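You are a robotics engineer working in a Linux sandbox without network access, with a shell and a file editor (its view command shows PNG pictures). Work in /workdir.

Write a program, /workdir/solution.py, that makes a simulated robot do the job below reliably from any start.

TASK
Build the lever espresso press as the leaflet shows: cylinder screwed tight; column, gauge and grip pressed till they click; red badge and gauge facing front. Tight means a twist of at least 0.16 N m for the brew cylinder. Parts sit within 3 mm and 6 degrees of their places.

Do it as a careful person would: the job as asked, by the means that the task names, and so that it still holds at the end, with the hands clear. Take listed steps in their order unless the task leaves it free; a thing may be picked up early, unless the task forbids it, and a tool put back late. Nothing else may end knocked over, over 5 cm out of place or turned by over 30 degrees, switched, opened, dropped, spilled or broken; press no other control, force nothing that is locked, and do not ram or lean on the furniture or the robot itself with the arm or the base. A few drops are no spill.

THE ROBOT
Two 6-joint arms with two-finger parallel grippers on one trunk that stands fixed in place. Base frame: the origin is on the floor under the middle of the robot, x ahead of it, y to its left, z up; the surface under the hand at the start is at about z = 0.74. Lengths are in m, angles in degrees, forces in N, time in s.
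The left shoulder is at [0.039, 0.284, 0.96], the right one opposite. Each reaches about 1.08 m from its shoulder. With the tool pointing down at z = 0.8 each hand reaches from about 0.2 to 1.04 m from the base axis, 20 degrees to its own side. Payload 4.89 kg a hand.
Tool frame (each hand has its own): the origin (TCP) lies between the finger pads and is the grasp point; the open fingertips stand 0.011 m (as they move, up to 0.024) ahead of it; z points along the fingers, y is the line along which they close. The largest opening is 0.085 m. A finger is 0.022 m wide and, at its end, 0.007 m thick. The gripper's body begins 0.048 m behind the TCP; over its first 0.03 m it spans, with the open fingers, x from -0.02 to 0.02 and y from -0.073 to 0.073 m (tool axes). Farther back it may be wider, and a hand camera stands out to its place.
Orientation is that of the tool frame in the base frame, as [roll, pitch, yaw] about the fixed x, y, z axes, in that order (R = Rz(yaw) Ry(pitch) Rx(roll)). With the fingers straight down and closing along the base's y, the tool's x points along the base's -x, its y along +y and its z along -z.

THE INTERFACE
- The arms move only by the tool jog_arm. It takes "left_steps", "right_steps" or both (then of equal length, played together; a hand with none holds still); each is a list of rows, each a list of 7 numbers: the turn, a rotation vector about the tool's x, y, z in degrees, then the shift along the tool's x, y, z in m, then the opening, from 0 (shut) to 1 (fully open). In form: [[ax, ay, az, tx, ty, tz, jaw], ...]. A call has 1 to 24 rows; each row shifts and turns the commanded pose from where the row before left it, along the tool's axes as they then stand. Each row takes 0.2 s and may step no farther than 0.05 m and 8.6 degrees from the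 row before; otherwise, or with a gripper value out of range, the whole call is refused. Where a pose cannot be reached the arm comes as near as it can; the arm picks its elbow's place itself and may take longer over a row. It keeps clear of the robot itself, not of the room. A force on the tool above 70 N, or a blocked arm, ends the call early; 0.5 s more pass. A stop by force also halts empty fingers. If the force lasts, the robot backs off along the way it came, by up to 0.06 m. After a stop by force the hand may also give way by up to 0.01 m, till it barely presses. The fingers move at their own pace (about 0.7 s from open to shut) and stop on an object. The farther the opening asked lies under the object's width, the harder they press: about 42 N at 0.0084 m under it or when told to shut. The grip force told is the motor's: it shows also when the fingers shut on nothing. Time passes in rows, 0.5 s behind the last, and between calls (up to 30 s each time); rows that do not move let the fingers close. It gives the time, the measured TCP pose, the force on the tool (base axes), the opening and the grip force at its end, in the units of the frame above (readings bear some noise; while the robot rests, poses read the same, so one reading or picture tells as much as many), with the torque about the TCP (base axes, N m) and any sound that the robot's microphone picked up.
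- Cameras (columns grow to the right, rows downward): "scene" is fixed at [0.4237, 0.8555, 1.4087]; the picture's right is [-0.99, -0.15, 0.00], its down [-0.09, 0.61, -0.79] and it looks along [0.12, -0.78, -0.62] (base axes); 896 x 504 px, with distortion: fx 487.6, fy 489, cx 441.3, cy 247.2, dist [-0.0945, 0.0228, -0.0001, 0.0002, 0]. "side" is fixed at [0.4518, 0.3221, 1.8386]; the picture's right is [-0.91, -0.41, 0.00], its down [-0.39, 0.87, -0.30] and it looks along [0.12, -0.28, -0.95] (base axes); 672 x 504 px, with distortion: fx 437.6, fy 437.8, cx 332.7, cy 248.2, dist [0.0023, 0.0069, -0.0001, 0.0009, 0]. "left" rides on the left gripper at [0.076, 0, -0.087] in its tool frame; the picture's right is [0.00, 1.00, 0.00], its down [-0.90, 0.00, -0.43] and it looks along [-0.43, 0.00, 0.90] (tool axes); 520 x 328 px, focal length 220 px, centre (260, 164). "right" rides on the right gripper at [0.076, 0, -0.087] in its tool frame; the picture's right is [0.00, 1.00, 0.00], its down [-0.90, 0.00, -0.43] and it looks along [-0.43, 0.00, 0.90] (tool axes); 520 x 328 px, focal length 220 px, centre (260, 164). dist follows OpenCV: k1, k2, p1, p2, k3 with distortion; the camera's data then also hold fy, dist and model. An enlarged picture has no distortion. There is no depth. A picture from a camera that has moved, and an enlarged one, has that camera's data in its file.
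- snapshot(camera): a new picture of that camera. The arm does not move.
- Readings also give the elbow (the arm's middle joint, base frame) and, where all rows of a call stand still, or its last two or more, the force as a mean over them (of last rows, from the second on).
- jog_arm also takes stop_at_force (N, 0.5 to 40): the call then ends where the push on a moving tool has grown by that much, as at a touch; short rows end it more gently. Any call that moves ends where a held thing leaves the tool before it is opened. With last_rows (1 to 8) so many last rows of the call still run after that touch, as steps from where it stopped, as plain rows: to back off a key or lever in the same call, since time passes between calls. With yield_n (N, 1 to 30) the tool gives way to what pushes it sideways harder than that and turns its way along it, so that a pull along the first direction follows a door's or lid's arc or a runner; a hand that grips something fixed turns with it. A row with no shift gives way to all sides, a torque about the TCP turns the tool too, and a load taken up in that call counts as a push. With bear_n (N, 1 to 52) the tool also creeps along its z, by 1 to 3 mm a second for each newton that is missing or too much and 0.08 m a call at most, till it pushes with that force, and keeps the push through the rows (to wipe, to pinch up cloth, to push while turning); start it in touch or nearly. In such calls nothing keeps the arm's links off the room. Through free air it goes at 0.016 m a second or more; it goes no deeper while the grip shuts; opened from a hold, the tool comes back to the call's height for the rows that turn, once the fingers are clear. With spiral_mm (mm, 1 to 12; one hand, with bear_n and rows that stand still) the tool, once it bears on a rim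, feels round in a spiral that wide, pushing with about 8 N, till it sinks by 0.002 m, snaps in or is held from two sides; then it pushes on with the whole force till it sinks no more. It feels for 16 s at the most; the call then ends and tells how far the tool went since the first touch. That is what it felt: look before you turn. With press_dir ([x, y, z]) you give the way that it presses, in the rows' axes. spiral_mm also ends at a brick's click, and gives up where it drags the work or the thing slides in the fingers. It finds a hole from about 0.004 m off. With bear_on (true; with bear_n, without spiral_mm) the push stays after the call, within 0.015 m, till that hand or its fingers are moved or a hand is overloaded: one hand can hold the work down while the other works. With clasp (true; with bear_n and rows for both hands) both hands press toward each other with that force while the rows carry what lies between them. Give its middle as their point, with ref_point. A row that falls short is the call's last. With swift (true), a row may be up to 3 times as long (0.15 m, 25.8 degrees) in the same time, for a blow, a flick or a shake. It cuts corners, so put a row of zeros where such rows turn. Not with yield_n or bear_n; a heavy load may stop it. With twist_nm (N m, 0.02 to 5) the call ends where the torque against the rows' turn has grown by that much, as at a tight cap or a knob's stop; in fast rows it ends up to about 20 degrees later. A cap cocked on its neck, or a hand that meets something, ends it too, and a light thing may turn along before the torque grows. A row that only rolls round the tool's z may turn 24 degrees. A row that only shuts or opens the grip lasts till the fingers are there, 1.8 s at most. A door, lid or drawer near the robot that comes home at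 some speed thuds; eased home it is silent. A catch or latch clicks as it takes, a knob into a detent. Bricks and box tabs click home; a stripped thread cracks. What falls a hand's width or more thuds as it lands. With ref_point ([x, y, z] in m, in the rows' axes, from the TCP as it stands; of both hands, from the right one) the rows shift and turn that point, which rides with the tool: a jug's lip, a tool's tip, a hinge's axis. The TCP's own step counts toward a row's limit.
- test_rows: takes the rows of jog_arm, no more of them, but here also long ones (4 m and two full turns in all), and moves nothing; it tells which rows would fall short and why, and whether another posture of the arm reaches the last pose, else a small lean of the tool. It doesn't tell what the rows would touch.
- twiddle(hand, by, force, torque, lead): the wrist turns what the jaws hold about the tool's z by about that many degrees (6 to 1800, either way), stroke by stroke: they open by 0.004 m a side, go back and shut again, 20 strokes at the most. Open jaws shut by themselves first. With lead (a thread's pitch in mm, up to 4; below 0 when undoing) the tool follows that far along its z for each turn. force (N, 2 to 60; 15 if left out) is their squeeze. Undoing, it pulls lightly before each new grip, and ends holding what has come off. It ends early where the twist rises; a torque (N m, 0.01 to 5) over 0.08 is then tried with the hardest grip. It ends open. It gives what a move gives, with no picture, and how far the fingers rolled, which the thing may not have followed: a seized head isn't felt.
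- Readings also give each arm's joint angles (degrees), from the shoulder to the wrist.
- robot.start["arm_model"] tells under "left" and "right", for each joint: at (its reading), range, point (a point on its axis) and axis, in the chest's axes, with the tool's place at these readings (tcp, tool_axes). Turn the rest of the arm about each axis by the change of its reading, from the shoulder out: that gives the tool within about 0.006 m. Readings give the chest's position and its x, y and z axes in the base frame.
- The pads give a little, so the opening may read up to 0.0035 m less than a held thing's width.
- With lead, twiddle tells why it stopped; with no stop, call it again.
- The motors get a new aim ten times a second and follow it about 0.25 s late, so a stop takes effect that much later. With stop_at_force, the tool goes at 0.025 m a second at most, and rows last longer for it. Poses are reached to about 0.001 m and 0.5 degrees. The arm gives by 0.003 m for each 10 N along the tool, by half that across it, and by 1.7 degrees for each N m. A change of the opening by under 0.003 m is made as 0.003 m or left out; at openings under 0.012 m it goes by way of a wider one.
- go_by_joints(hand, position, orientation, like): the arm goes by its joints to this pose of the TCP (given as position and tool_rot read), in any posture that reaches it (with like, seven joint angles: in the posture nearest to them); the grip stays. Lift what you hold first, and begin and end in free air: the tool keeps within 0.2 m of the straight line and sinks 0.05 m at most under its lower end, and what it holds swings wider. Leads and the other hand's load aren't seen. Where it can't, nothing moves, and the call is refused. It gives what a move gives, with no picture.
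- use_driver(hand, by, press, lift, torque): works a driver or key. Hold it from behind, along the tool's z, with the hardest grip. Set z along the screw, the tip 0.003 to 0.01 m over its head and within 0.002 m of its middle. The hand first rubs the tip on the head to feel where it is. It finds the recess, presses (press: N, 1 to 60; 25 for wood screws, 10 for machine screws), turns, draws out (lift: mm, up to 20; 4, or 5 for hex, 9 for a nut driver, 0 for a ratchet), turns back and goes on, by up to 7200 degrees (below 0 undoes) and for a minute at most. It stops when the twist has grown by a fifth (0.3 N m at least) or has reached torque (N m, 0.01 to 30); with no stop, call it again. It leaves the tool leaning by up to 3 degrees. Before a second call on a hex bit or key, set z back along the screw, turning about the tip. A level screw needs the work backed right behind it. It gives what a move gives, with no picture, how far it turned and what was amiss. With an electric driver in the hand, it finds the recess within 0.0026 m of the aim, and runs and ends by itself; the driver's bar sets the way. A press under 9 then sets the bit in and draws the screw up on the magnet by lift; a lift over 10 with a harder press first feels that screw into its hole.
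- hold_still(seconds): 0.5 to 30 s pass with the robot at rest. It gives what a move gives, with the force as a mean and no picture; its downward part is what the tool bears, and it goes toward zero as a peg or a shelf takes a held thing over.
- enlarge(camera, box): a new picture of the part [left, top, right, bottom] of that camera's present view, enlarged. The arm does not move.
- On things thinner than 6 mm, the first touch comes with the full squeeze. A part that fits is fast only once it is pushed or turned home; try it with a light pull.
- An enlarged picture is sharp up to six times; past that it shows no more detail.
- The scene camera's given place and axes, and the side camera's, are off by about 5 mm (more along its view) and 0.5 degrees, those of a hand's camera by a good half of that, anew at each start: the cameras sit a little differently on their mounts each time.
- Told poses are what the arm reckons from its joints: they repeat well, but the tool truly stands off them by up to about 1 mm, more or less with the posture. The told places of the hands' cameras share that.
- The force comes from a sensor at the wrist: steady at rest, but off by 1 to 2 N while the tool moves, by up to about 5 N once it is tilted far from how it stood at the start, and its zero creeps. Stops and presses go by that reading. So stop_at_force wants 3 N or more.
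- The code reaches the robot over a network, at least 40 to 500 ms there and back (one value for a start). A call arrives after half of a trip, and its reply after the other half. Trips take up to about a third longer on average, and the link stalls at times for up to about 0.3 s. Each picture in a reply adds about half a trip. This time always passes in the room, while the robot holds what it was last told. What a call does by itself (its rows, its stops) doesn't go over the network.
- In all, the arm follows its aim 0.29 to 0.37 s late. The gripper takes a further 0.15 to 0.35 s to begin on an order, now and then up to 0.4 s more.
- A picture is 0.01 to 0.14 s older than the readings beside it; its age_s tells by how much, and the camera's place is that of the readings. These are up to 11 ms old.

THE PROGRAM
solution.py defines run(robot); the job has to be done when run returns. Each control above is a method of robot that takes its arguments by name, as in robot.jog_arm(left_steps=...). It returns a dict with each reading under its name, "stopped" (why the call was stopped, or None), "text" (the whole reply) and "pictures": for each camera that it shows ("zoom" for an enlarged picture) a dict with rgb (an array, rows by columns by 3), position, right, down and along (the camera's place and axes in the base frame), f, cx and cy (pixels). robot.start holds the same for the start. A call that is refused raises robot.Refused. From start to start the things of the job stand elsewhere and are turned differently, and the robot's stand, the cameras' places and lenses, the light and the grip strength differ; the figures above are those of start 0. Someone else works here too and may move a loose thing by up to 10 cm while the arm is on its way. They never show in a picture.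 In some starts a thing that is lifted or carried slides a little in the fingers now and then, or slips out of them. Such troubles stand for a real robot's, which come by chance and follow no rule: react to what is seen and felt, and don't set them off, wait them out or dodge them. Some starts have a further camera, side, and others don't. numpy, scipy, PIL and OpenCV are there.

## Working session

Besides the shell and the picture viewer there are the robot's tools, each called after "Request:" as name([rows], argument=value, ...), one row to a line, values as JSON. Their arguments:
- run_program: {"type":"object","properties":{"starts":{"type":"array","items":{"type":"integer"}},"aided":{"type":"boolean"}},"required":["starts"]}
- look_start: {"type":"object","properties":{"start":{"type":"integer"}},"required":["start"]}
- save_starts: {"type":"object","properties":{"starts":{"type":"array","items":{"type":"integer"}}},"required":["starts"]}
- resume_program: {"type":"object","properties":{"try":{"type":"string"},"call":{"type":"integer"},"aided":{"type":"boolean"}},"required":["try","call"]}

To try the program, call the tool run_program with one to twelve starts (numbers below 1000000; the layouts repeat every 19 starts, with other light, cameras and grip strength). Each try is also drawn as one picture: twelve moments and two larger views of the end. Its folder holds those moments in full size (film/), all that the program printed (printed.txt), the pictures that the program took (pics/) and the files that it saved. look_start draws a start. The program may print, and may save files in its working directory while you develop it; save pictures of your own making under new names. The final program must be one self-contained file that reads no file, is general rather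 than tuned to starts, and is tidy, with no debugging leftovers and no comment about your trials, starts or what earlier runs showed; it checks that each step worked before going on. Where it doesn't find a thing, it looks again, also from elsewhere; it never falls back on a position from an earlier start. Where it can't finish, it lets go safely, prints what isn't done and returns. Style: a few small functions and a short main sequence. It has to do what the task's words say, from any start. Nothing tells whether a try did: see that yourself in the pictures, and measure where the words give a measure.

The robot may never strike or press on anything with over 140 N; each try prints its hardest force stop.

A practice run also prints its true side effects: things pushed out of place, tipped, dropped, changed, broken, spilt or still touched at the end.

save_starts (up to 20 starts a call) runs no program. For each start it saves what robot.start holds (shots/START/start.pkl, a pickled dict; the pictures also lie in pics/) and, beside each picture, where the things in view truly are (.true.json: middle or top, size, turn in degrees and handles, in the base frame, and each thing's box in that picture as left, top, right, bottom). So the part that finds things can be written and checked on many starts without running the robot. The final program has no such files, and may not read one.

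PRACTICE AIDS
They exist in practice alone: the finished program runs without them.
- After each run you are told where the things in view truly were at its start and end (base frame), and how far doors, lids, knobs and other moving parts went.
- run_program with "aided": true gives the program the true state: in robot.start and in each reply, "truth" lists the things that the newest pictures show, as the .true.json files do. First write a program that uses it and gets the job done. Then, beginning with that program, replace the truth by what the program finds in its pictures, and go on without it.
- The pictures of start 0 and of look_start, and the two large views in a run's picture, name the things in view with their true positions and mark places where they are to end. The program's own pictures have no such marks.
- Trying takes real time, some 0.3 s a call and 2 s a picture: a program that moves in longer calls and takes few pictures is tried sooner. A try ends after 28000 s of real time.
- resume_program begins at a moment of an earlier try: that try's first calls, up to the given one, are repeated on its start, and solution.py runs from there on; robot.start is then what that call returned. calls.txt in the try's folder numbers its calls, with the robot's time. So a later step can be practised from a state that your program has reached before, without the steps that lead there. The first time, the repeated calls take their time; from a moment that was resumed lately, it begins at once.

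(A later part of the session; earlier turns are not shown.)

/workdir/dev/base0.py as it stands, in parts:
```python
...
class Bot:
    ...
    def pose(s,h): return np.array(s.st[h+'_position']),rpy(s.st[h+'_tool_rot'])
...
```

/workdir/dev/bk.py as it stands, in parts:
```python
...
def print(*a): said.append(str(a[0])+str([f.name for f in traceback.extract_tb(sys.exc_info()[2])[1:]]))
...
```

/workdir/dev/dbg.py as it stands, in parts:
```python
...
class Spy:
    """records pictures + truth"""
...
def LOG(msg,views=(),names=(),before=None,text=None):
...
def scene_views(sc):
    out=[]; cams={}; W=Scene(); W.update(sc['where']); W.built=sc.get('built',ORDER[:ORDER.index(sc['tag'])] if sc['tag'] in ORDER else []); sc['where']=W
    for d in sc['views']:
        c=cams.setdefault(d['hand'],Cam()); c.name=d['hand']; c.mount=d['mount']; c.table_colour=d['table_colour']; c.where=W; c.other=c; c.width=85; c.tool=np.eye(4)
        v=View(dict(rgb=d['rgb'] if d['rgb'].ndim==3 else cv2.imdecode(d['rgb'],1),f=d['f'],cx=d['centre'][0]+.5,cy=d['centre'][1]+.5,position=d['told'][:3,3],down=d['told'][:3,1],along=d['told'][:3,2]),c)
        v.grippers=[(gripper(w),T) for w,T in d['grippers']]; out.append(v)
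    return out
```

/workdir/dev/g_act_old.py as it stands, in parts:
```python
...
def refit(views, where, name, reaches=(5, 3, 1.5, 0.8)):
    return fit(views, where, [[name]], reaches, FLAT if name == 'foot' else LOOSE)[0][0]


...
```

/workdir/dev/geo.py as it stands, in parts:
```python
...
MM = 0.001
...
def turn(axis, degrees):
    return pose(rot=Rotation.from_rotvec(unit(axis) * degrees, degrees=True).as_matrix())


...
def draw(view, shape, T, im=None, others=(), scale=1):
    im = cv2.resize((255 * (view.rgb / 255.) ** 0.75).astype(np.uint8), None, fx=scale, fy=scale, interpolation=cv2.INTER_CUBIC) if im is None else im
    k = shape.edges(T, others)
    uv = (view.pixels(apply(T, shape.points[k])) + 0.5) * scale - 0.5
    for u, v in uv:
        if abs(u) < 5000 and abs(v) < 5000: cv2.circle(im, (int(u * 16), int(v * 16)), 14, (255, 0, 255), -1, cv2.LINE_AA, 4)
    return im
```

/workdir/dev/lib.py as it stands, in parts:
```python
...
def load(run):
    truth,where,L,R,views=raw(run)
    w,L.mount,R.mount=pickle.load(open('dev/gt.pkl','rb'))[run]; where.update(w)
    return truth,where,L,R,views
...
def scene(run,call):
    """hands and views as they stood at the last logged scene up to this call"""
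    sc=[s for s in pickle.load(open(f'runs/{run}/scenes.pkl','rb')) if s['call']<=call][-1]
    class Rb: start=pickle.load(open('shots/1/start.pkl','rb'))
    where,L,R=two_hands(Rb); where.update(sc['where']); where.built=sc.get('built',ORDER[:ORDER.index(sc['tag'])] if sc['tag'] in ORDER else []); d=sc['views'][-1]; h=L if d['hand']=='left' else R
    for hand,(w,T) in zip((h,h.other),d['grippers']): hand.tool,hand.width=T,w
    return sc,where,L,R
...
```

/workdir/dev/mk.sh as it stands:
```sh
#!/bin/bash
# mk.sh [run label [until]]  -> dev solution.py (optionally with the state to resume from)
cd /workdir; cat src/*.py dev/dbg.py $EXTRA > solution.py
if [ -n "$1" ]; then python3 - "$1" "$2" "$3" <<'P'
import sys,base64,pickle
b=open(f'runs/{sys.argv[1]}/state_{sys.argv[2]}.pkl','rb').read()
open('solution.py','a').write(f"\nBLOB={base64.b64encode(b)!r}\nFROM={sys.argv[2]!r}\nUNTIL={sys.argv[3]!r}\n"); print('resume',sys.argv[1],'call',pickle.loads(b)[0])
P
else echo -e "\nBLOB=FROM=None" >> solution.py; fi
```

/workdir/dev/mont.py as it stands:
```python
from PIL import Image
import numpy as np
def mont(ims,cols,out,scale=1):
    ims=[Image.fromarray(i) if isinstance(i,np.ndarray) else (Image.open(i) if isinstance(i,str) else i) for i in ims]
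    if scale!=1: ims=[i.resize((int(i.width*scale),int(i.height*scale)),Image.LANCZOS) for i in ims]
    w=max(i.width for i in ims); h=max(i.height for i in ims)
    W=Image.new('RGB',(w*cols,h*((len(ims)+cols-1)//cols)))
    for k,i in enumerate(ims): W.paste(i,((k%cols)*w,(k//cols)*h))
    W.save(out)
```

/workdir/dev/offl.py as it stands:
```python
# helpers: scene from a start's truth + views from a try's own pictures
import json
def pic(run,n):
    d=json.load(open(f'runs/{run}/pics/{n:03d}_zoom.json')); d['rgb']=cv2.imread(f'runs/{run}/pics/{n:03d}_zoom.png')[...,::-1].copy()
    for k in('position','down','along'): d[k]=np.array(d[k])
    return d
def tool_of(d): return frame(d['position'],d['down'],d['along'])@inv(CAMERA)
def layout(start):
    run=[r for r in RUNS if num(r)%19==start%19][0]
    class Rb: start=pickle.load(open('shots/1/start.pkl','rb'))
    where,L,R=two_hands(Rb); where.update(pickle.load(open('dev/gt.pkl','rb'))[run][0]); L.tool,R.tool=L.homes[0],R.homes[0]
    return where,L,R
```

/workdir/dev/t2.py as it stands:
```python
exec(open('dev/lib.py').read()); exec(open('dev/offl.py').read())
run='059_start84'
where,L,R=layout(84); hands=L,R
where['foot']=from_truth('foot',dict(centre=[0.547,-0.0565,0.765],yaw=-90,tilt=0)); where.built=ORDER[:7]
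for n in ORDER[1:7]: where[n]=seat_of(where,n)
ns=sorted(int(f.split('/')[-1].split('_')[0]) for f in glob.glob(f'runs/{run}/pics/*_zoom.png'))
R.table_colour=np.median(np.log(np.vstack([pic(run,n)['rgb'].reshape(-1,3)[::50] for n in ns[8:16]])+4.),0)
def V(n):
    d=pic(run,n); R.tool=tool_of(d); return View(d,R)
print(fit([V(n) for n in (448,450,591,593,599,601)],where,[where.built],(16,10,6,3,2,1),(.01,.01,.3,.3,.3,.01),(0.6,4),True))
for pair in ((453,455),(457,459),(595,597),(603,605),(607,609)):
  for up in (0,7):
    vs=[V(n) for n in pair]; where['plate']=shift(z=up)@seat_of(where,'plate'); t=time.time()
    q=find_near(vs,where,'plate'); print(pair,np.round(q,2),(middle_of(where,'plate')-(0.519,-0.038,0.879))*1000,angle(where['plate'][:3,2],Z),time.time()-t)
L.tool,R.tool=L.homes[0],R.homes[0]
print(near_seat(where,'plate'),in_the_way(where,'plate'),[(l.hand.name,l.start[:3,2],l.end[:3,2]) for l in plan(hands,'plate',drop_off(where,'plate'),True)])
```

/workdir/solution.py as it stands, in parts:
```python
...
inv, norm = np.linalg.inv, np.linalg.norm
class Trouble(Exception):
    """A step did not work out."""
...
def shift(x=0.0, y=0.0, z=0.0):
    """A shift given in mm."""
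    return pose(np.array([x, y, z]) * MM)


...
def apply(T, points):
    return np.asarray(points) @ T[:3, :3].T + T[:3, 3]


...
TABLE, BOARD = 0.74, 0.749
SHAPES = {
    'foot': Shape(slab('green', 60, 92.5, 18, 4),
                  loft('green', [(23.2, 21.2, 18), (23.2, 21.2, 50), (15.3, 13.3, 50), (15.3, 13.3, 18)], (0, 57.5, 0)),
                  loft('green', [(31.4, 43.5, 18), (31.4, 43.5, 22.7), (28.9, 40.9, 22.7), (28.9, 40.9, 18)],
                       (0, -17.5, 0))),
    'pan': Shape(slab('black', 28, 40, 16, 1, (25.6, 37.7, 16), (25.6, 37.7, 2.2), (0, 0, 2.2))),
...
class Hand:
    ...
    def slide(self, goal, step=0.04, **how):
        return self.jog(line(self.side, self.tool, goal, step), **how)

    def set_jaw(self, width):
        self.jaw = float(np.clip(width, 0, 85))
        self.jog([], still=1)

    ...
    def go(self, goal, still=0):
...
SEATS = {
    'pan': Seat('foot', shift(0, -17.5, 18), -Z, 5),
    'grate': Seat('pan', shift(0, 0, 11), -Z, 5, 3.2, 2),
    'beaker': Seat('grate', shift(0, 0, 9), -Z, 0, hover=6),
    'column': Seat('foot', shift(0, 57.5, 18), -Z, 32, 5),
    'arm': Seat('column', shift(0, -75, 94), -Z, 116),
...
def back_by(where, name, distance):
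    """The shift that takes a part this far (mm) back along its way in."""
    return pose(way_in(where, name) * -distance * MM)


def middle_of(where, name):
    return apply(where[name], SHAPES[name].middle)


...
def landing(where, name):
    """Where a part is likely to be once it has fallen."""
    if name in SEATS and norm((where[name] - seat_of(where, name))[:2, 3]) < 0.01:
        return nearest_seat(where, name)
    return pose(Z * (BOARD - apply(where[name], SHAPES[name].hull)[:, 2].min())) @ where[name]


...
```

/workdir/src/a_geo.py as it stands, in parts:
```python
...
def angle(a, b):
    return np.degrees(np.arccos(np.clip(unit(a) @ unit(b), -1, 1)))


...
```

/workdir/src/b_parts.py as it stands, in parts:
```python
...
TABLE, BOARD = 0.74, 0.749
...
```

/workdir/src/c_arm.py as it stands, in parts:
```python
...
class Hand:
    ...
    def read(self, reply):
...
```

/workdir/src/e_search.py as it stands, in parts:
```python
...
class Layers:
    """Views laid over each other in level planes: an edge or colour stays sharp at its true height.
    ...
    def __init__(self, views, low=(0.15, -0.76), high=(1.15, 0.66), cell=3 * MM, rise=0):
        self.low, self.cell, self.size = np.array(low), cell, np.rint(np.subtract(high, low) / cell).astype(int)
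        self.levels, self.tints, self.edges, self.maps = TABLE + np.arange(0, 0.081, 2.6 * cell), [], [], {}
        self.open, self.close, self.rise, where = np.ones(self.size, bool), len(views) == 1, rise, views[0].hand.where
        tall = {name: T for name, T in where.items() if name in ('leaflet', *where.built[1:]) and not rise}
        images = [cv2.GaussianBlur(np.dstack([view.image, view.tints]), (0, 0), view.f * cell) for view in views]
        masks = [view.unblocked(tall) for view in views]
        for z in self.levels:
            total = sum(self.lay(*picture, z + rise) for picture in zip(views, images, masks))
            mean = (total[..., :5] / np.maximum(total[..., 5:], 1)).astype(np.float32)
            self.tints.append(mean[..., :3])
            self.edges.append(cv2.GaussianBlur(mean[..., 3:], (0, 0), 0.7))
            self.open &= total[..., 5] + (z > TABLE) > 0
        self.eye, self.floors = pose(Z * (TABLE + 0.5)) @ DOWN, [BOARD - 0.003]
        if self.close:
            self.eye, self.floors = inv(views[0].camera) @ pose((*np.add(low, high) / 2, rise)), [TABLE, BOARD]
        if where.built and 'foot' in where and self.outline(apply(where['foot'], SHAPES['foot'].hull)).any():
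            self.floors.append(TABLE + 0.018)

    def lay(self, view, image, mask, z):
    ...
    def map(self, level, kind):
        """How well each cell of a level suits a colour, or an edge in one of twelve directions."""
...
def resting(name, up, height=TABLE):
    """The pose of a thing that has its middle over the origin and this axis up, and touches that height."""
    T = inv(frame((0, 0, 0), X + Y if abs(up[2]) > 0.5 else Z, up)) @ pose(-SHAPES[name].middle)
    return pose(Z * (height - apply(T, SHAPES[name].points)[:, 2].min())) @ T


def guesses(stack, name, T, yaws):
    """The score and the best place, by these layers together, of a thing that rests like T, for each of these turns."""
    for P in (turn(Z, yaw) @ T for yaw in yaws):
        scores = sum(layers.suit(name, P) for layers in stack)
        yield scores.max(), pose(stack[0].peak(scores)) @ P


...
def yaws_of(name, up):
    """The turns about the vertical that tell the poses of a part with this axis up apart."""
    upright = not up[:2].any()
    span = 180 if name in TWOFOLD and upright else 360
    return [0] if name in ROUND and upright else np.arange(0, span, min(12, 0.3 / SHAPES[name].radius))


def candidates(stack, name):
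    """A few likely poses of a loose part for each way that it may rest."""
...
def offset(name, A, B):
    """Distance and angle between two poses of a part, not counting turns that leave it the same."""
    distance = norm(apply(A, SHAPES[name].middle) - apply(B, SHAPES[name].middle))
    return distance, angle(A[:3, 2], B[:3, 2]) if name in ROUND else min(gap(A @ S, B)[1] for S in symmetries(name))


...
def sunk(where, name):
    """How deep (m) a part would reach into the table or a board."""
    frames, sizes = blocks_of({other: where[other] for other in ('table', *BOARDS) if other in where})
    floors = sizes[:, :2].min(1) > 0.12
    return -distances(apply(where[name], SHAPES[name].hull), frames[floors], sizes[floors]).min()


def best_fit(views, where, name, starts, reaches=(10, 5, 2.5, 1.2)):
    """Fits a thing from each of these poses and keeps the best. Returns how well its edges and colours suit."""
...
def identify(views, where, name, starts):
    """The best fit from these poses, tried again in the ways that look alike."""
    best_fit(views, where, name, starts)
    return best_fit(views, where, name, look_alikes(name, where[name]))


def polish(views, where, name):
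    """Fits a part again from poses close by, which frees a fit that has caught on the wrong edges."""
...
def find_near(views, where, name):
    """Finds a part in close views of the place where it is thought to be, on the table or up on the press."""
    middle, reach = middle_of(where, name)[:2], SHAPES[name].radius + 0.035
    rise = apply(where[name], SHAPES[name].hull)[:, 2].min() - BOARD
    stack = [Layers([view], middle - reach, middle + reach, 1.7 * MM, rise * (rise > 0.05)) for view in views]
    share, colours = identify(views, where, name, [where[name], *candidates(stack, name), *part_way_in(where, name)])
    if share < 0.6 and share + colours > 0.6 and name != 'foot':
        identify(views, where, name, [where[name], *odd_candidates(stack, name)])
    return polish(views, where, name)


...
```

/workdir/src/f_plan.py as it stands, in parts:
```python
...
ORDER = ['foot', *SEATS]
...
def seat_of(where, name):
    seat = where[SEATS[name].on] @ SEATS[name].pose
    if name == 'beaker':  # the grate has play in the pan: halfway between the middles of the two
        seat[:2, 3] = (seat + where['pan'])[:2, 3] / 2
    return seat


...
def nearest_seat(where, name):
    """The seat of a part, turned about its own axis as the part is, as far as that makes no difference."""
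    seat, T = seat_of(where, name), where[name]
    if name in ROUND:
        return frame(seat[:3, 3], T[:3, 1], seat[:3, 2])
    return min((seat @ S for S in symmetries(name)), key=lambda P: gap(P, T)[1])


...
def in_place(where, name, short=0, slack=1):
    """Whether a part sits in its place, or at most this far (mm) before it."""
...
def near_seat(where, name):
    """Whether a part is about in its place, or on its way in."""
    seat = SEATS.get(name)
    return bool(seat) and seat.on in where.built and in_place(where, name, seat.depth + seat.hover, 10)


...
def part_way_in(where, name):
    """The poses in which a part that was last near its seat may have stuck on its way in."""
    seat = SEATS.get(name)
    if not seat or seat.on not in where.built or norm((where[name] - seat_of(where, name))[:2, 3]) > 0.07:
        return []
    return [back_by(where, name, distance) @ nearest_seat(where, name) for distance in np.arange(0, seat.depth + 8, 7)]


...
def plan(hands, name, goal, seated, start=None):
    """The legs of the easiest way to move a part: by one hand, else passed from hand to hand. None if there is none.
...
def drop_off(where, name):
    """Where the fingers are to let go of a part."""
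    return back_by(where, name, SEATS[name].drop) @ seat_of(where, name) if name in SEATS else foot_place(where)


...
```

```bash
cd /workdir && cat > dev/t.py <<'E'
exec(open('dev/lib.py').read())
for f in sorted(glob.glob('runs/03[234]*/scenes.pkl')):
  for sc in pickle.load(open(f,'rb')):
    name=sc['names'][0]
    if name in ORDER[5:] and sc['msg'].startswith('check'):
        vs=scene_views(sc); W=sc['where']; t=sc['truth'].get(name)
        if not t: continue
        def show(q): d,a=offset(name,W[name],seat_of(W,name)); return f"{np.round(np.array(q,float),2)} off {d*1000:.1f} {a:.1f} {in_place(W,name)}"
        T=nearest_seat(W,name)
        t0=time.time(); W[name]=T; a=show(best_fit(vs,W,name,[T],(4,2,1.2))); W[name]=T; identify(vs,W,name,[T,*part_way_in(W,name)]); b=show(polish(vs,W,name))
        print(f[5:16],name,a,'|',b,f'{time.time()-t0:.0f}s',flush=True)
E
python3 dev/t.py | sort -k2,2 -s; cat >> dev/t2.py <<'E'
for pair in ((453,455),(457,459),(595,597),(603,605),(607,609)):
    vs=[V(n) for n in pair]; print(best_fit(vs,where,'plate',[seat_of(where,'plate')],(4,2,1.2)),offset('plate',where['plate'],seat_of(where,'plate')))
E
python3 dev/t2.py | tail -5
```

```text
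032_start34 arm [0.71 0.54] off 0.3 1.1 True | [0.71 0.54] off 0.3 1.1 True 5s
032_start36 arm [0.75 0.5 ] off 0.8 0.9 True | [0.75 0.5 ] off 0.8 0.9 True 5s
032_start38 arm [0.73 0.52] off 0.2 0.8 True | [0.73 0.52] off 0.2 0.8 True 5s
033_start39 arm [0.75 0.53] off 0.6 0.7 True | [0.75 0.53] off 0.6 0.7 True 4s
033_start40 arm [0.68 0.61] off 0.6 0.8 True | [0.69 0.61] off 0.6 0.8 True 5s
033_start44 arm [0.76 0.55] off 1.2 1.3 True | [0.76 0.55] off 1.2 1.3 True 4s
034_start45 arm [0.63 0.62] off 0.9 0.7 True | [0.63 0.62] off 0.9 0.7 True 5s
034_start46 arm [0.63 0.53] off 0.6 0.9 True | [0.63 0.53] off 0.6 0.9 True 4s
034_start47 arm [0.69 0.55] off 0.8 1.1 True | [0.69 0.56] off 0.8 1.1 True 5s
032_start34 basket [0.85 0.56] off 0.4 0.1 True | [0.85 0.58] off 0.4 0.1 True 1s
032_start36 basket [0.87 0.61] off 0.9 0.2 True | [0.87 0.63] off 0.9 0.2 True 1s
032_start38 basket [0.86 0.54] off 1.1 0.3 True | [0.86 0.56] off 1.0 0.3 True 1s
033_start39 basket [0.85 0.57] off 0.3 0.1 True | [0.86 0.56] off 0.3 0.1 True 1s
033_start40 basket [0.83 0.6 ] off 0.6 0.1 True | [0.84 0.61] off 0.7 0.1 True 1s
033_start44 basket [0.89 0.48] off 1.3 0.9 True | [0.91 0.51] off 1.3 0.9 True 1s
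034_start45 basket [0.81 0.55] off 0.2 0.4 True | [0.82 0.56] off 0.2 0.4 True 2s
034_start46 basket [0.84 0.52] off 0.7 0.6 True | [0.84 0.55] off 0.7 0.6 True 1s
034_start47 basket [0.85 0.62] off 0.5 0.1 True | [0.86 0.61] off 0.4 0.1 True 2s
032_start34 cylinder [0.81 0.4 ] off 0.3 0.0 True | [0.82 0.41] off 0.3 0.0 True 3s
032_start36 cylinder [0.82 0.42] off 0.7 0.0 True | [0.82 0.44] off 0.7 0.0 True 2s
032_start38 cylinder [0.82 0.37] off 0.4 0.4 True | [0.83 0.37] off 0.4 0.4 True 2s
033_start39 cylinder [0.83 0.42] off 0.4 0.0 True | [0.83 0.42] off 0.4 0.0 True 2s
033_start40 cylinder [0.83 0.44] off 0.2 0.1 True | [0.84 0.45] off 0.2 0.1 True 2s
033_start44 cylinder [0.83 0.45] off 1.5 1.0 True | [0.84 0.46] off 1.5 1.0 True 2s
034_start45 cylinder [0.79 0.42] off 0.5 0.2 True | [0.8  0.42] off 0.5 0.2 True 2s
034_start46 cylinder [0.75 0.42] off 0.3 0.3 True | [0.75 0.42] off 0.3 0.3 True 2s
034_start47 cylinder [0.84 0.42] off 0.2 0.1 True | [0.84 0.42] off 0.2 0.1 True 3s
032_start34 gauge [0.7  0.27] off 0.3 0.5 True | [0.7  0.33] off 11.6 82.3 False 3s
032_start36 gauge [0.71 0.37] off 0.4 1.0 True | [0.7  0.38] off 3.3 21.2 False 3s
032_start38 gauge [0.71 0.28] off 0.7 1.2 True | [0.71 0.33] off 11.2 83.6 False 3s
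033_start39 gauge [0.7  0.27] off 0.2 1.1 True | [0.7  0.27] off 0.2 1.1 True 3s
033_start40 gauge [0.7  0.24] off 0.4 0.6 True | [0.66 0.33] off 9.3 65.1 False 3s
033_start44 gauge [0.7  0.24] off 1.4 1.6 True | [0.71 0.24] off 1.4 1.6 True 3s
034_start45 gauge [0.66 0.21] off 0.4 0.9 True | [0.67 0.21] off 0.5 0.5 True 3s
034_start46 gauge [0.75 0.29] off 0.5 1.1 True | [0.69 0.28] off 8.2 52.1 False 3s
034_start47 gauge [0.69 0.25] off 0.3 0.7 True | [0.7  0.25] off 0.3 0.7 True 3s
032_start34 grip [0.7  0.65] off 0.6 0.4 True | [0.75 0.64] off 0.6 0.4 True 2s
032_start36 grip [0.8  0.63] off 0.7 0.1 True | [0.8  0.64] off 0.7 0.1 True 2s
032_start38 grip [0.7  0.65] off 0.2 0.4 True | [0.73 0.63] off 0.5 0.1 True 1s
033_start39 grip [0.73 0.55] off 0.4 0.3 True | [0.75 0.55] off 0.4 0.3 True 2s
033_start40 grip [0.8  0.57] off 0.4 0.5 True | [0.79 0.58] off 0.3 0.5 True 1s
033_start44 grip [0.78 0.61] off 0.9 0.2 True | [0.78 0.61] off 0.9 0.2 True 2s
034_start45 grip [0.71 0.61] off 0.6 0.7 True | [0.7 0.6] off 1.4 2.1 True 2s
034_start46 grip [0.6  0.73] off 1.5 0.9 True | [0.59 0.75] off 1.8 3.0 True 2s
034_start47 grip [0.72 0.53] off 0.9 0.2 True | [0.72 0.57] off 0.8 0.2 True 2s
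032_start34 lever [0.79 0.53] off 1.1 1.5 True | [0.8  0.52] off 1.1 1.6 True 2s
032_start36 lever [0.78 0.57] off 2.2 1.3 True | [0.78 0.57] off 2.2 1.4 True 2s
032_start38 lever [0.8  0.51] off 0.6 1.6 True | [0.82 0.51] off 0.6 1.6 True 2s
033_start39 lever [0.79 0.5 ] off 1.2 2.1 True | [0.79 0.5 ] off 1.1 2.2 True 2s
033_start40 lever [0.79 0.44] off 1.1 0.9 True | [0.81 0.45] off 1.1 1.1 True 2s
033_start44 lever [0.83 0.58] off 1.1 1.7 True | [0.83 0.57] off 1.1 1.7 True 2s
034_start45 lever [0.69 0.51] off 1.4 0.8 True | [0.7 0.5] off 1.3 0.9 True 2s
034_start46 lever [0.75 0.76] off 1.4 1.5 True | [0.75 0.76] off 1.4 1.2 True 2s
034_start47 lever [0.8  0.69] off 1.0 4.2 True | [0.81 0.64] off 0.8 0.7 True 2s
032_start34 pin [0.69 0.65] off 0.7 0.9 True | [0.75 0.7 ] off 0.6 1.5 True 1s
032_start36 pin [0.76 0.57] off 1.3 0.6 True | [0.76 0.62] off 1.2 0.5 True 1s
032_start38 pin [0.77 0.59] off 0.2 1.1 True | [0.77 0.59] off 0.2 1.2 True 1s
033_start39 pin [0.68 0.51] off 2.6 6.2 False | [0.73 0.53] off 3.0 7.4 False 1s
033_start40 pin [0.69 0.54] off 1.1 2.1 True | [0.72 0.57] off 1.4 4.5 False 1s
033_start44 pin [0.8  0.56] off 0.8 0.5 True | [0.78 0.58] off 0.8 0.6 True 1s
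034_start45 pin [0.73 0.73] off 0.8 1.7 True | [0.73 0.73] off 0.8 1.7 True 1s
034_start46 pin [0.73 0.61] off 0.6 2.1 True | [0.75 0.67] off 1.5 5.5 False 1s
034_start47 pin [0.76 0.61] off 0.8 2.0 True | [0.74 0.69] off 0.8 1.7 True 1s
032_start34 piston [0.74 0.21] off 0.5 0.6 True | [0.75 0.24] off 0.5 0.6 True 2s
032_start36 piston [0.74 0.2 ] off 1.0 0.2 True | [0.4  0.41] off 52.0 2.1 False 2s
032_start38 piston [0.66 0.21] off 0.5 0.3 True | [0.69 0.19] off 0.5 0.3 True 2s
033_start39 piston [0.65 0.17] off 0.3 0.4 True | [0.67 0.18] off 0.4 0.3 True 2s
033_start40 piston [0.7 0.2] off 0.7 0.6 True | [0.71 0.22] off 0.7 0.6 True 2s
033_start44 piston [0.68 0.11] off 0.6 0.7 True | [0.7  0.11] off 0.3 0.6 True 2s
034_start45 piston [0.74 0.26] off 0.3 0.6 True | [0.74 0.26] off 0.3 0.6 True 2s
034_start46 piston [0.56 0.18] off 0.4 0.5 True | [0.59 0.19] off 0.3 0.5 True 2s
034_start47 piston [0.76 0.27] off 0.8 0.5 True | [0.76 0.27] off 0.8 0.5 True 2s
032_start34 plate [0.88 0.74] off 0.7 0.3 True | [0.89 0.74] off 0.7 0.3 True 1s
032_start36 plate [0.86 0.89] off 0.3 0.3 True | [0.87 0.88] off 0.3 0.3 True 1s
032_start38 plate [0.86 0.86] off 0.5 0.3 True | [0.87 0.86] off 0.5 0.3 True 1s
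033_start39 plate [0.88 0.82] off 1.1 0.2 True | [0.88 0.82] off 1.0 0.2 True 1s
033_start40 plate [0.86 0.86] off 0.5 0.4 True | [0.86 0.86] off 0.5 0.4 True 1s
033_start44 plate [0.89 0.88] off 0.6 0.3 True | [0.89 0.88] off 0.6 0.3 True 1s
034_start45 plate [0.84 0.65] off 0.1 0.3 True | [0.85 0.65] off 0.1 0.3 True 1s
034_start46 plate [0.81 0.86] off 0.6 0.3 True | [0.82 0.87] off 0.5 0.3 True 1s
034_start47 plate [0.88 0.87] off 0.3 0.4 True | [0.89 0.87] off 0.3 0.4 True 1s
032_start34 sleeve [0.7  0.75] off 0.6 0.2 True | [0.7  0.76] off 0.6 0.2 True 2s
032_start36 sleeve [0.62 0.47] off 0.4 0.3 True | [0.63 0.48] off 0.4 0.3 True 2s
032_start38 sleeve [0.66 0.47] off 0.6 0.5 True | [0.64 0.51] off 0.6 0.5 True 2s
033_start39 sleeve [0.67 0.52] off 1.2 0.5 True | [0.7  0.54] off 1.2 0.6 True 2s
033_start40 sleeve [0.62 0.51] off 0.3 0.4 True | [0.62 0.53] off 0.4 0.4 True 2s
033_start44 sleeve [0.71 0.32] off 0.3 0.4 True | [0.72 0.32] off 0.3 0.3 True 2s
034_start45 sleeve [0.59 0.53] off 0.6 0.3 True | [0.6  0.51] off 0.6 0.2 True 2s
034_start46 sleeve [0.6  0.48] off 0.6 0.5 True | [0.61 0.5 ] off 0.5 0.6 True 2s
034_start47 sleeve [0.67 0.65] off 0.4 0.3 True | [0.68 0.64] off 0.4 0.3 True 2s
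(np.float64(0.41594316049896424), np.float32(0.33543718)) (np.float64(0.002724033217551039), np.float64(3.1919205512277458))
(np.float64(0.4170763227865483), np.float32(0.47778338)) (np.float64(0.004048232313786419), np.float64(1.960574036671978))
(np.float64(0.6051281626494966), np.float32(0.5226755)) (np.float64(0.005038292584555808), np.float64(4.708370090234022))
(np.float64(0.5535315268506021), np.float32(0.5121024)) (np.float64(0.0041500786052360425), np.float64(5.332657295510466))
(np.float64(0.49740505967935766), np.float32(0.5696627)) (np.float64(0.004277280916239335), np.float64(5.796814719118612))
```

```bash
cd /workdir && cat > dev/ed.py <<'E'
def sub(p,*pairs):
    s=open(p).read()
    for a,b in zip(pairs[::2],pairs[1::2]):
        assert s.count(a)==1,(p,a,s.count(a)); s=s.replace(a,b)
    open(p,'w').write(s)
E
python3 - <<'E'
exec(open('dev/ed.py').read())
sub('src/e_search.py',
'''    rise = apply(where[name], SHAPES[name].hull)[:, 2].min() - BOARD
''','''    rise, starts = apply(where[name], SHAPES[name].hull)[:, 2].min() - BOARD, [where[name], *part_way_in(where, name)]
    if rise > 0.05 and starts[1:]:  # its seat comes first, since little of it shows there
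        share, colours = best_fit(views, where, name, starts[1:2], (4, 2, 1.2))
        if share > 0.55 and colours > 0.15 and in_place(where, name):
            return share, colours
''',
'''[where[name], *candidates(stack, name), *part_way_in(where, name)])''','''starts + candidates(stack, name))''')
E
python3 dev/t2.py | head -12
cat > dev/stress2.py <<'E'

# ---- dev: let each part fall once just beside its hover pose, and tell where it is found
DROPS=set(ORDER[6:]); RNG=np.random.default_rng(int(time.time())); _line_up=line_up; _locate=locate; FELL=set()
def line_up(hand,name,end):
    if name not in DROPS: return _line_up(hand,name,end)
    DROPS.discard(name); FELL.add(name); where,seat=hand.where,SEATS[name]; a=RNG.uniform(0,6.28); r=RNG.uniform(4,20)
    hand.go(shift(r*np.cos(a)*.6,r*np.sin(a),3)@back_by(where,name,seat.depth+seat.hover-seat.drop)@end,still=1)
    hand.held=None; hand.set_jaw(hand.width+12); LOG(f'DROP r {r:.0f} at {middle_of(where,name)*1000}')
    hand.slide(hand.tool@shift(z=-40),step=0.015)
    where[name]=landing(where,name); raise Trouble(f'the {name} was let fall')
def locate(hands,name):
    where=hands[0].where; t0=Spy.me.calls; before=middle_of(where,name)
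    try: _locate(hands,name)
    finally:
        t=Spy.me.truth.get(name)
        if name in FELL and t:
            FELL.discard(name); LOG(f'landed {np.array(t["centre"])*1000} went {norm((t["centre"]-before)[:2])*1000:.0f} tilt {t["tilt"]} miss {norm(middle_of(where,name)-t["centre"])*1000:.0f} calls {Spy.me.calls-t0}')
        if t and t['centre'][2]<0.7 or Spy.me.calls-t0>100: raise SystemError('fell off or not found')
E
ls runs/03[2-4]*/state_column.pkl runs/04*/state_column.pkl; EXTRA=dev/stress2.py bash dev/mk.sh 034_start45 column
```

```text
(array([0.54]), array([1072.04]))
(453, 455) [0.82 0.88] [-0.59 -0.06 -0.59] 0.7894867578407433 1.4821360111236572
(453, 455) [0.83 0.87] [-0.58 -0.05 -0.61] 0.818395051730915 1.5834593772888184
(457, 459) [0.81 0.92] [-0.4   0.35 -0.34] 1.4466028415721173 1.5579216480255127
(457, 459) [0.81 0.93] [-0.4   0.35 -0.33] 1.4191518646098724 1.4607632160186768
(595, 597) [0.78 0.93] [-0.16  0.69 -1.06] 1.862119900308767 1.4418096542358398
(595, 597) [0.78 0.93] [-0.17  0.67 -1.04] 1.8692174114363533 1.4754700660705566
(603, 605) [0.84 0.9 ] [-0.13  0.3  -0.61] 2.311831312296295 1.5073206424713135
(603, 605) [0.85 0.9 ] [-0.13  0.28 -0.61] 2.2787362784973464 1.4929742813110352
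(607, 609) [0.85 0.92] [ 0.05  0.32 -1.32] 2.3286494028316578 1.4833524227142334
(607, 609) [0.85 0.92] [ 0.05  0.32 -1.3 ] 2.300899817083612 1.4718396663665771
True [] [('left', array([ 0.04,  0.01, -1.  ]), array([ 0.,  0., -1.]))]
runs/032_start34/state_column.pkl
runs/032_start36/state_column.pkl
runs/032_start37/state_column.pkl
runs/032_start38/state_column.pkl
runs/033_start39/state_column.pkl
runs/033_start40/state_column.pkl
runs/033_start44/state_column.pkl
runs/034_start45/state_column.pkl
runs/034_start46/state_column.pkl
runs/034_start47/state_column.pkl
runs/040_start60/state_column.pkl
runs/042_start61/state_column.pkl
resume 034_start45 call 195
```

Request:
resume_program(try="034_start45", call=195, aided=true)

```text
start 45: the program ran to its end; ended at 1068 s after 279 calls; force stops 0; side effects: none; picture: runs/060_start45/film.png
truly, at the start (base frame, m): press foot middle [0.488, -0.006, 0.765], turned -6.0 degrees; drip pan middle [0.369, 0.352, 0.757], turned -176.0 degrees; drip grate middle [0.403, 0.261, 0.753], turned -86.0 degrees; enamel beaker middle [0.409, 0.173, 0.774], turned -86.0 degrees; brew arm middle [0.656, 0.16, 0.764], turned 44.0 degrees; press basket middle [0.425, -0.198, 0.764], turned 144.0 degrees; shower plate middle [0.506, -0.285, 0.753], turned 98.0 degrees; heat sleeve middle [0.532, -0.169, 0.764], turned 25.0 degrees; piston middle [0.588, -0.499, 0.754], turned 3.0 degrees; lever middle [0.585, -0.277, 0.759], turned -5.0 degrees; hinge pin middle [0.631, -0.355, 0.758], turned 175.0 degrees; column middle [0.585, 0.415, 0.761], turned 41.0 degrees; brew cylinder middle [0.426, -0.314, 0.777], turned 165.0 degrees; pressure gauge middle [0.532, -0.358, 0.758], turned 176.0 degrees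; lever grip middle [0.642, -0.234, 0.762], turned -5.0 degrees; lever board middle [0.526, -0.287, 0.749], turned -95.0 degrees
truly, at the end (base frame, m): press foot middle [0.541, -0.009, 0.765], turned -90.0 degrees; drip pan middle [0.523, -0.009, 0.766], turned 89.0 degrees; drip grate middle [0.524, -0.009, 0.773], turned -90.0 degrees; enamel beaker middle [0.524, -0.009, 0.803], turned -103.0 degrees; brew arm middle [0.554, -0.026, 0.869], turned -91.0 degrees; press basket middle [0.523, -0.01, 0.877], turned 150.0 degrees; shower plate middle [0.506, -0.285, 0.753], turned 98.0 degrees; heat sleeve middle [0.532, -0.169, 0.764], turned 25.0 degrees; piston middle [0.588, -0.499, 0.754], turned 3.0 degrees; lever middle [0.585, -0.277, 0.759], turned -5.0 degrees; hinge pin middle [0.631, -0.355, 0.758], turned 175.0 degrees; column middle [0.598, -0.01, 0.863], turned -91.0 degrees; brew cylinder middle [0.426, -0.314, 0.777], turned 165.0 degrees; pressure gauge middle [0.532, -0.358, 0.758], turned 176.0 degrees; lever grip middle [0.642, -0.234, 0.762], turned -5.0 degrees; lever board middle [0.526, -0.287, 0.749], turned -95.0 degrees
ruth [  88.6  -48.2 -121.5] tilt 48
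[397] basket: spot [ 0.57 -0.06  0.75]
[401] basket: inspect 0.15 0.00 moved [21.38 -2.26  4.93] [ -4.21   3.1  133.28] vs truth [  61.7  -40.9 -116.6] tilt 48
[401] basket: spot [ 0.46 -0.32  0.76]
[405] basket: inspect 0.70 0.00 moved [-15.45  24.21 -15.77] [ -8.15  -9.05 -45.18] vs truth [ -91.3 -307.3 -137.3] tilt 48
[405] basket: spot [0.57 0.37 0.76]
[410] basket: inspect 0.29 0.12 moved [-4.22 30.3   7.31] [ -43.11 -109.72   99.44] vs truth [  27.1  395.3 -114.2] tilt 48
[415] basket: inspect 0.27 0.31 moved [-9.46  0.92  3.  ] [-64.13 146.26 -23.17] vs truth [   4.5 -346.7 -130.8] tilt 48
[421] basket: wide vs truth [   9.9 -339.  -127.6] tilt 48
[456] basket: wide vs truth [   9.9 -339.  -127.6] tilt 48
[456] basket: spot [ 0.57 -0.06  0.75]
[460] basket: inspect 0.31 0.02 moved [-7.46 26.37  9.07] [-170.31   -0.43  -15.78] vs truth [  19.3  -40.8 -112.4] tilt 48
[460] basket: spot [ 0.46 -0.32  0.75]
[464] basket: inspect 0.70 0.00 moved [-16.01  24.72 -16.07] [ -5.17 -12.21 -88.33] vs truth [ -91.3 -307.6 -137.6] tilt 48
[464] basket: spot [0.58 0.37 0.75]
[469] basket: inspect 0.23 0.12 moved [-24.89  10.03   6.23] [ 6.56 -7.9  86.98] vs truth [  27.7  366.1 -115.3] tilt 48
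[473] basket: inspect 0.20 0.13 moved [-0.89 11.54 -1.46] [-158.25  -64.82    1.49] vs truth [  40.6  363.  -116.4] tilt 48
[473] basket: landed [523. -10. 877.] went 12 tilt 48 miss 113 calls 133
Traceback (most recent call last):
  File "solution.py", line 2088, in locate
    try: _locate(hands,name)
         ~~~~~~~^^^^^^^^^^^^
  File "solution.py", line 1513, in locate
    raise NotFound(f'the {name} was not found')
<run_path>.NotFound: the basket was not found

During handling of the above exception, another exception occurred:

Traceback (most recent call last):
  File "solution.py", line 1971, in run
    build_up_to(hands, name)
    ~~~~~~~~~~~^^^^^^^^^^^^^
  File "solution.py", line 1921, in build_up_to
    assemble(hands, name)
    ~~~~~~~~^^^^^^^^^^^^^
  File "solution.py", line 1888, in assemble
    find(hands, name)
    ~~~~^^^^^^^^^^^^^
  File "solution.py", line 1629, in find
    locate(hands, name)
    ~~~~~~^^^^^^^^^^^^^
  File "solution.py", line 2093, in locate
    if t and t['centre'][2]<0.7 or Spy.me.calls-t0>100: raise SystemError('fell off or not found')
                                                        ^^^^^^^^^^^^^^^^^^^^^^^^^^^^^^^^^^^^^^^^^^
SystemError: fell off or not found
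[473] == end clock 1060 cpu 136
```

```bash
cd /workdir && grep -v "squeeze\|stroke\|bear\|width\|pre-grasp" runs/060_start45/printed.txt | cut -c1-165
```

```text
[195] == column clock 420 cpu 0
[201] column: inspect 0.77 0.43 moved [-0.16  0.83 -0.14] [-0.25 -0.02 -0.79] vs truth [ 0.4  0.1 -0.1] tilt 86
[201] column: plan left(41,45)
[221] column: line up [0.61 0.76] moved [ 0.63 -0.45 -1.99] [-0.1  -0.41  0.14] vs truth [ 0.1 -0.7 -1.9] tilt 0
[231] column: line up [0.76 0.74] moved [0.21 0.12 2.01] [-0.02  0.02  0.3 ] vs truth [ 0.  -0.6 -0.3] tilt 1
[241] column: line up [0.68 0.71] moved [0.22 0.09 0.13] [0.2  0.02 0.02] vs truth [ 0.7 -0.8  0.5] tilt 1
[249] column: advance left 1.3 [-0.4 -1.7 -5. ]
   [262] SOUND ['heard: snap']
[266] column: check [0.7 0.8] moved [-0.16 -0.15 -0.06] [ 0.13 -0.13 -0.21] vs truth [ 1.  -0.8 -0.1] tilt 0
[266] == arm clock 576 cpu 13
[273] arm: inspect 0.74 0.62 moved [-0.06  0.19  0.28] [-0.22 -0.02  0.08] vs truth [ 0.2 -0.6 -0.6] tilt 6
[273] arm: plan left(34,30)
[291] arm: line up [0.82 0.71] moved [0.64 0.92 0.35] [-0.15  0.09  0.26] vs truth [ 0.1 -0.2 -0.1] tilt 0
[298] arm: line up [0.82 0.74] moved [-0.27 -0.47 -0.21] [-0.34  0.26  0.2 ] vs truth [-0.1 -0.1 -0.9] tilt 0
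[303] arm: advance left 80.5 [ 0.9  2.  -2.2]
[304] arm: push left 75.9 [ 3.4  2.  -0.4]
[305] arm: felt 
[305] arm: spiral left 34.5 [4.6 2.  0.4]
[306] arm: advance left 10.5 [ 1.2  2.1 -1.4]
[307] arm: push left 5.0 [ 1.2  1.6 -1.3]
[308] arm: advance left -0.3 [1.2 1.5 0.8]
[313] arm: check [0.65 0.63] moved [-0.24 -0.2  -0.8 ] [ 0.78  0.28 -0.29] vs truth [-0.2  0.2 -0.8] tilt 1
[313] == basket clock 694 cpu 35
[320] basket: inspect 0.65 0.64 moved [-0.32  0.39  0.81] [-0.43  0.45  2.44] vs truth [-0.2 -0.8  1.1] tilt 0
[320] basket: plan right(0,1)
[334] basket: DROP r 13 at [520.74 -22.   904.06]
Trouble: the basket was let fall.
[340] basket: inspect 0.55 0.66 moved [ 1.11  0.38 -0.01] [ 0.    0.01 -0.15] vs truth [ 0.2 -1.7 -0. ] tilt 0
[344] basket: inspect 0.41 0.12 moved [-10.51  -3.32  -0.23] [ 1.96 12.47  6.25] vs truth [   3.6  -21.4 -112.3] tilt 48
[348] basket: inspect 0.27 0.32 moved [ -2.99  -2.05 -26.06] [ 0.81  5.12 -0.66] vs truth [  3.4  -2.8 -16.7] tilt 48
[354] basket: wide vs truth [ 0.3 -0.5  9.3] tilt 48
[354] basket: spot [ 0.58 -0.06  0.75]
[358] basket: inspect 0.16 0.00 moved [ 34.13 -15.2   -2.89] [ -0.63 -24.73  44.71] vs truth [  88.3  -40.4 -124.4] tilt 48
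[358] basket: spot [ 0.61 -0.06  0.75]
[362] basket: inspect 0.33 0.00 moved [ 1.83 -1.34 25.81] [79.6  33.41 35.39] vs truth [ 90.9 -47.9 -95.7] tilt 48
[397] basket: wide vs truth [  88.6  -48.2 -121.5] tilt 48
[397] basket: spot [ 0.57 -0.06  0.75]
[401] basket: inspect 0.15 0.00 moved [21.38 -2.26  4.93] [ -4.21   3.1  133.28] vs truth [  61.7  -40.9 -116.6] tilt 48
[401] basket: spot [ 0.46 -0.32  0.76]
[405] basket: inspect 0.70 0.00 moved [-15.45  24.21 -15.77] [ -8.15  -9.05 -45.18] vs truth [ -91.3 -307.3 -137.3] tilt 48
[405] basket: spot [0.57 0.37 0.76]
[410] basket: inspect 0.29 0.12 moved [-4.22 30.3   7.31] [ -43.11 -109.72   99.44] vs truth [  27.1  395.3 -114.2] tilt 48
[415] basket: inspect 0.27 0.31 moved [-9.46  0.92  3.  ] [-64.13 146.26 -23.17] vs truth [   4.5 -346.7 -130.8] tilt 48
[421] basket: wide vs truth [   9.9 -339.  -127.6] tilt 48
[456] basket: wide vs truth [   9.9 -339.  -127.6] tilt 48
[456] basket: spot [ 0.57 -0.06  0.75]
[460] basket: inspect 0.31 0.02 moved [-7.46 26.37  9.07] [-170.31   -0.43  -15.78] vs truth [  19.3  -40.8 -112.4] tilt 48
[460] basket: spot [ 0.46 -0.32  0.75]
[464] basket: inspect 0.70 0.00 moved [-16.01  24.72 -16.07] [ -5.17 -12.21 -88.33] vs truth [ -91.3 -307.6 -137.6] tilt 48
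[464] basket: spot [0.58 0.37 0.75]
[469] basket: inspect 0.23 0.12 moved [-24.89  10.03   6.23] [ 6.56 -7.9  86.98] vs truth [  27.7  366.1 -115.3] tilt 48
[473] basket: inspect 0.20 0.13 moved [-0.89 11.54 -1.46] [-158.25  -64.82    1.49] vs truth [  40.6  363.  -116.4] tilt 48
[473] basket: landed [523. -10. 877.] went 12 tilt 48 miss 113 calls 133
Traceback (most recent call last):
  File "solution.py", line 2088, in locate
    try: _locate(hands,name)
         ~~~~~~~^^^^^^^^^^^^
  File "solution.py", line 1513, in locate
    raise NotFound(f'the {name} was not found')
<run_path>.NotFound: the basket was not found

During handling of the above exception, another exception occurred:

Traceback (most recent call last):
  File "solution.py", line 1971, in run
    build_up_to(hands, name)
    ~~~~~~~~~~~^^^^^^^^^^^^^
  File "solution.py", line 1921, in build_up_to
    assemble(hands, name)
    ~~~~~~~~^^^^^^^^^^^^^
  File "solution.py", line 1888, in assemble
    find(hands, name)
    ~~~~^^^^^^^^^^^^^
  File "solution.py", line 1629, in find
    locate(hands, name)
    ~~~~~~^^^^^^^^^^^^^
  File "solution.py", line 2093, in locate
    if t and t['centre'][2]<0.7 or Spy.me.calls-t0>100: raise SystemError('fell off or not found')
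                                                        ^^^^^^^^^^^^^^^^^^^^^^^^^^^^^^^^^^^^^^^^^^
SystemError: fell off or not found
[473] == end clock 1060 cpu 136
```

```bash
cd /workdir && python3 - <<'E'
exec(open('dev/ed.py').read())
sub('src/e_search.py',
'''            self.floors.append(TABLE + 0.018)
''','''            self.floors += [TABLE + 0.018, TABLE + 0.027] if rise else [TABLE + 0.018]
''',
'''    rise, starts = apply(where[name], SHAPES[name].hull)[:, 2].min() - BOARD, [where[name], *part_way_in(where, name)]
    if rise > 0.05 and starts[1:]:''','''    height, starts = apply(where[name], SHAPES[name].hull)[:, 2].min() - BOARD, [where[name], *part_way_in(where, name)]
    rise = height - 0.015 if height > 0.05 else 0
    if rise and starts[1:]:''',
'rise * (rise > 0.05))','rise)',
'''    if share < 0.6 and share + colours > 0.6 and name != 'foot':''','''    if rise or share < 0.6 and share + colours > 0.6 and name != 'foot':''')
E
cat > dev/refit.py <<'E'
# refit.py run name [first last]: find_near again on the logged inspections (MOUTH=1: from the seat's mouth)
exec(open('dev/lib.py').read())
run,name=sys.argv[1:3]; lo,hi=map(int,sys.argv[3:5]) if len(sys.argv)>3 else (0,9999)
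for sc in pickle.load(open(f'runs/{run}/scenes.pkl','rb')):
    if sc['names'][0]==name and sc['msg'].startswith('inspect') and lo<=sc['call']<=hi:
        vs=scene_views(sc); W=sc['where']
        if os.environ.get('MOUTH'): W[name]=seat_of(W,name); W[name]=part_way_in(W,name)[-1]
        t0=time.time(); q=find_near(vs,W,name); t=sc['truth'][name]
        print(sc['call'],sc['msg'][8:18],'->',np.round(q,2),'err',(middle_of(W,name)-t['centre'])*1000,f"tilt {angle(W[name][:3,2],Z):.0f}/{t['tilt']} sunk {sunk(W,name)*1000:.1f} {time.time()-t0:.0f}s",flush=True)
        cv2.imwrite('/tmp/m.png',np.hstack([draw(v,W,[name]) for v in vs])[...,::-1])
        _,where,L,R=scene(run,sc['call']); where[name]=W[name]; L.tool,R.tool=L.homes[0],R.homes[0]; t0=time.time()
        legs=plan((L,R),name,drop_off(where,name),True)
        print('  near',near_seat(where,name),'plan',legs and [(l.hand.name,round(angle(l.start[:3,2],-Z)),round(angle(l.end[:3,2],-Z)),l.hold.cost) for l in legs],f'{time.time()-t0:.0f}s')
E
MOUTH=1 python3 dev/refit.py 060_start45 basket 348 348
```

```text
348 0.27 0.32 -> [0.31 0.28] err [-2.52 -3.78  1.2 ] tilt 128/48 sunk -109.3 8s
  near False plan [('right', 22, 74, 8), ('left', 76, 1, 0)] 2s
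```

View /tmp/m.png

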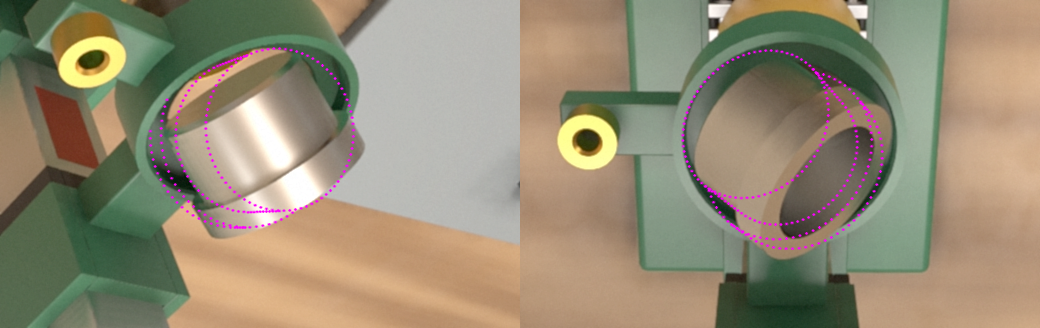

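```bash
cd /workdir && sed -n 46,90p src/d_vision.py; cat > dev/t.py <<'E'
exec(open('dev/lib.py').read())
name='basket'
sc=[s for s in pickle.load(open('runs/060_start45/scenes.pkl','rb')) if s['call']==348][0]
vs=scene_views(sc); W=sc['where']; t=sc['truth'][name]
starts=[pose(t['centre'])@turn(Z,a)@turn(X,48)@pose(-SHAPES[name].middle) for a in range(0,360,15)]
print(best_fit(vs,W,name,starts),polish(vs,W,name),(middle_of(W,name)-t['centre'])*1000,angle(W[name][:3,2],Z)); G=W[name]
print('low',apply(G,SHAPES[name].hull)[:,2].min())
W[name]=seat_of(W,name); W[name]=part_way_in(W,name)[-1]
middle, reach = middle_of(W, name)[:2], SHAPES[name].radius + 0.035
rise=apply(W[name], SHAPES[name].hull)[:, 2].min() - BOARD-.015; print(rise+BOARD)
stack = [Layers([view], middle - reach, middle + reach, 1.7 * MM, rise) for view in vs]
ups = [turn(Y, b)[:3, 2] for b in range(0, 181, 20)]
found=[guess for up, height in product(ups, (BOARD - 0.003, BOARD + 0.012, BOARD + 0.027)) for guess in guesses(stack, name, resting(name, up, height), yaws_of(name, up))]
found.sort(key=lambda g:-g[0])
for i,(s,T) in enumerate(found):
    d,a=offset(name,T,G)
    if i<8 or (d<.009 and a<25): print(i,round(s,2),round(d*1000),round(a),round(angle(T[:3,2],Z)))
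E
python3 dev/t.py
```

```text
SLIDES = np.array([s for s in product(np.linspace(-1, 1, 15), repeat=2) if norm(s) < 1.01])
UPS = (X, X + Y, X - Y, Y, -Y)  # ways in which the bottom of a picture may point
LOOSE, FLAT = (10, 10, 10, 10, 10, 10), (0.03, 0.03, 10, 10, 10, 0.1)


def edge_profiles(view, uv, along, span):
    """Offsets s (px) across the edges at uv and, for each edge and offset, how steeply the picture changes there."""
    s = np.arange(-np.ceil(span) - 2, np.ceil(span) + 2.1, 0.5)
    across = uv[:, None] + s[:, None] * (along[:, ::-1] * (1, -1))[:, None]
    profile = sum(cv2.remap(view.image, (across + t * along[:, None]).astype(np.float32), None, cv2.INTER_LINEAR,
                            borderMode=cv2.BORDER_REPLICATE) for t in (-3, -1, 1, 3)) / 4
    return s[:-4] + 1, norm(profile[:, 4:] - profile[:, :-4], axis=2) / view.grain


def match_edges(view, points, tangents, weights, reach):
    """Pairs edge points (camera frame) with edges in the picture: their planes of sight, strength and weight."""
    uv = view.pixels(points)
    along = view.pixels(points + tangents * MM) - uv
    weights = weights * view.inside(uv) * (norm(along, axis=1) > 0.3 * MM * view.f / points[:, 2])
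    span = max(reach * view.f / max(np.median(points[:, 2]), 0.05), 2.5)
    normal, rows = unit(along[:, ::-1] * (1, -1)), np.arange(len(uv))
    s, slope = edge_profiles(view, uv, unit(along), span)
    s, low, mid, high = s[1:-1], slope[:, :-2], slope[:, 1:-1], slope[:, 2:]
    peaks = np.where((mid >= low) & (mid > high), mid ** 2 / (mid ** 2 + 1), 0).astype(np.float32)
    # The slide of the whole outline that meets the most edges tells each point where to look.
    blurred = cv2.GaussianBlur(cv2.dilate(peaks, np.ones((1, int(span / 4) * 2 + 1))), (0, 1), 1 + span / 5)
    offsets = SLIDES * span @ normal.T
    support = blurred[rows, np.rint((offsets - s[0]) * 2).astype(int).clip(0, len(s) - 1)] @ weights
    expected = offsets[(support * (1 - 0.15 * (SLIDES ** 2).sum(1))).argmax()]
    best = rows, (peaks * np.exp(-6 * ((s - expected[:, None]) / span) ** 2)).argmax(1)
    offset = s[best[1]] + 0.25 * ((low - high) / np.minimum(low - 2 * mid + high, -1e-6))[best].clip(-2, 2)
    found = (uv + offset[:, None] * normal - view.centre) / view.f
    strength = peaks[best] / (1 + (3 * (offset - expected) / span) ** 2) ** 2
    return unit(np.column_stack([normal, -(normal * found).sum(1)])), peaks[best], weights, strength


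def visible_edges(view, where, names):
    """Points, tangents and weights (base frame) of the edges of these things that the view should show."""
    tris, rows = view.triangles(where), []
    for name in names:
        shape, T = SHAPES[name], where[name]
        k = shape.edges(inv(view.camera) @ T, tris)
        rows.append(np.column_stack([apply(T, shape.points[k]), shape.tangents[k] @ T[:3, :3].T, shape.weights[k]]))
    return np.vstack(rows)

(np.float64(0.698334946130247), np.float32(0.26063362)) (np.float64(0.6997157732423269), np.float32(0.26330963)) [ 0.18 -0.83 -0.17] 47.848629256455794
low 0.8511955445679864
0.8555334912433762
0 1.06 6 80 120
1 1.04 6 77 120
2 1.02 4 92 140
3 1.0 3 112 160
4 1.0 4 95 140
5 1.0 2 127 160
6 1.0 2 124 160
7 1.0 7 85 120
106 0.84 4 9 40
125 0.82 4 8 40
168 0.8 3 13 60
185 0.78 9 12 40
209 0.77 4 13 60
278 0.71 5 18 60
283 0.71 7 14 40
302 0.69 3 17 60
312 0.68 4 23 60
316 0.68 3 20 40
395 0.63 5 25 60
439 0.61 8 18 40
```

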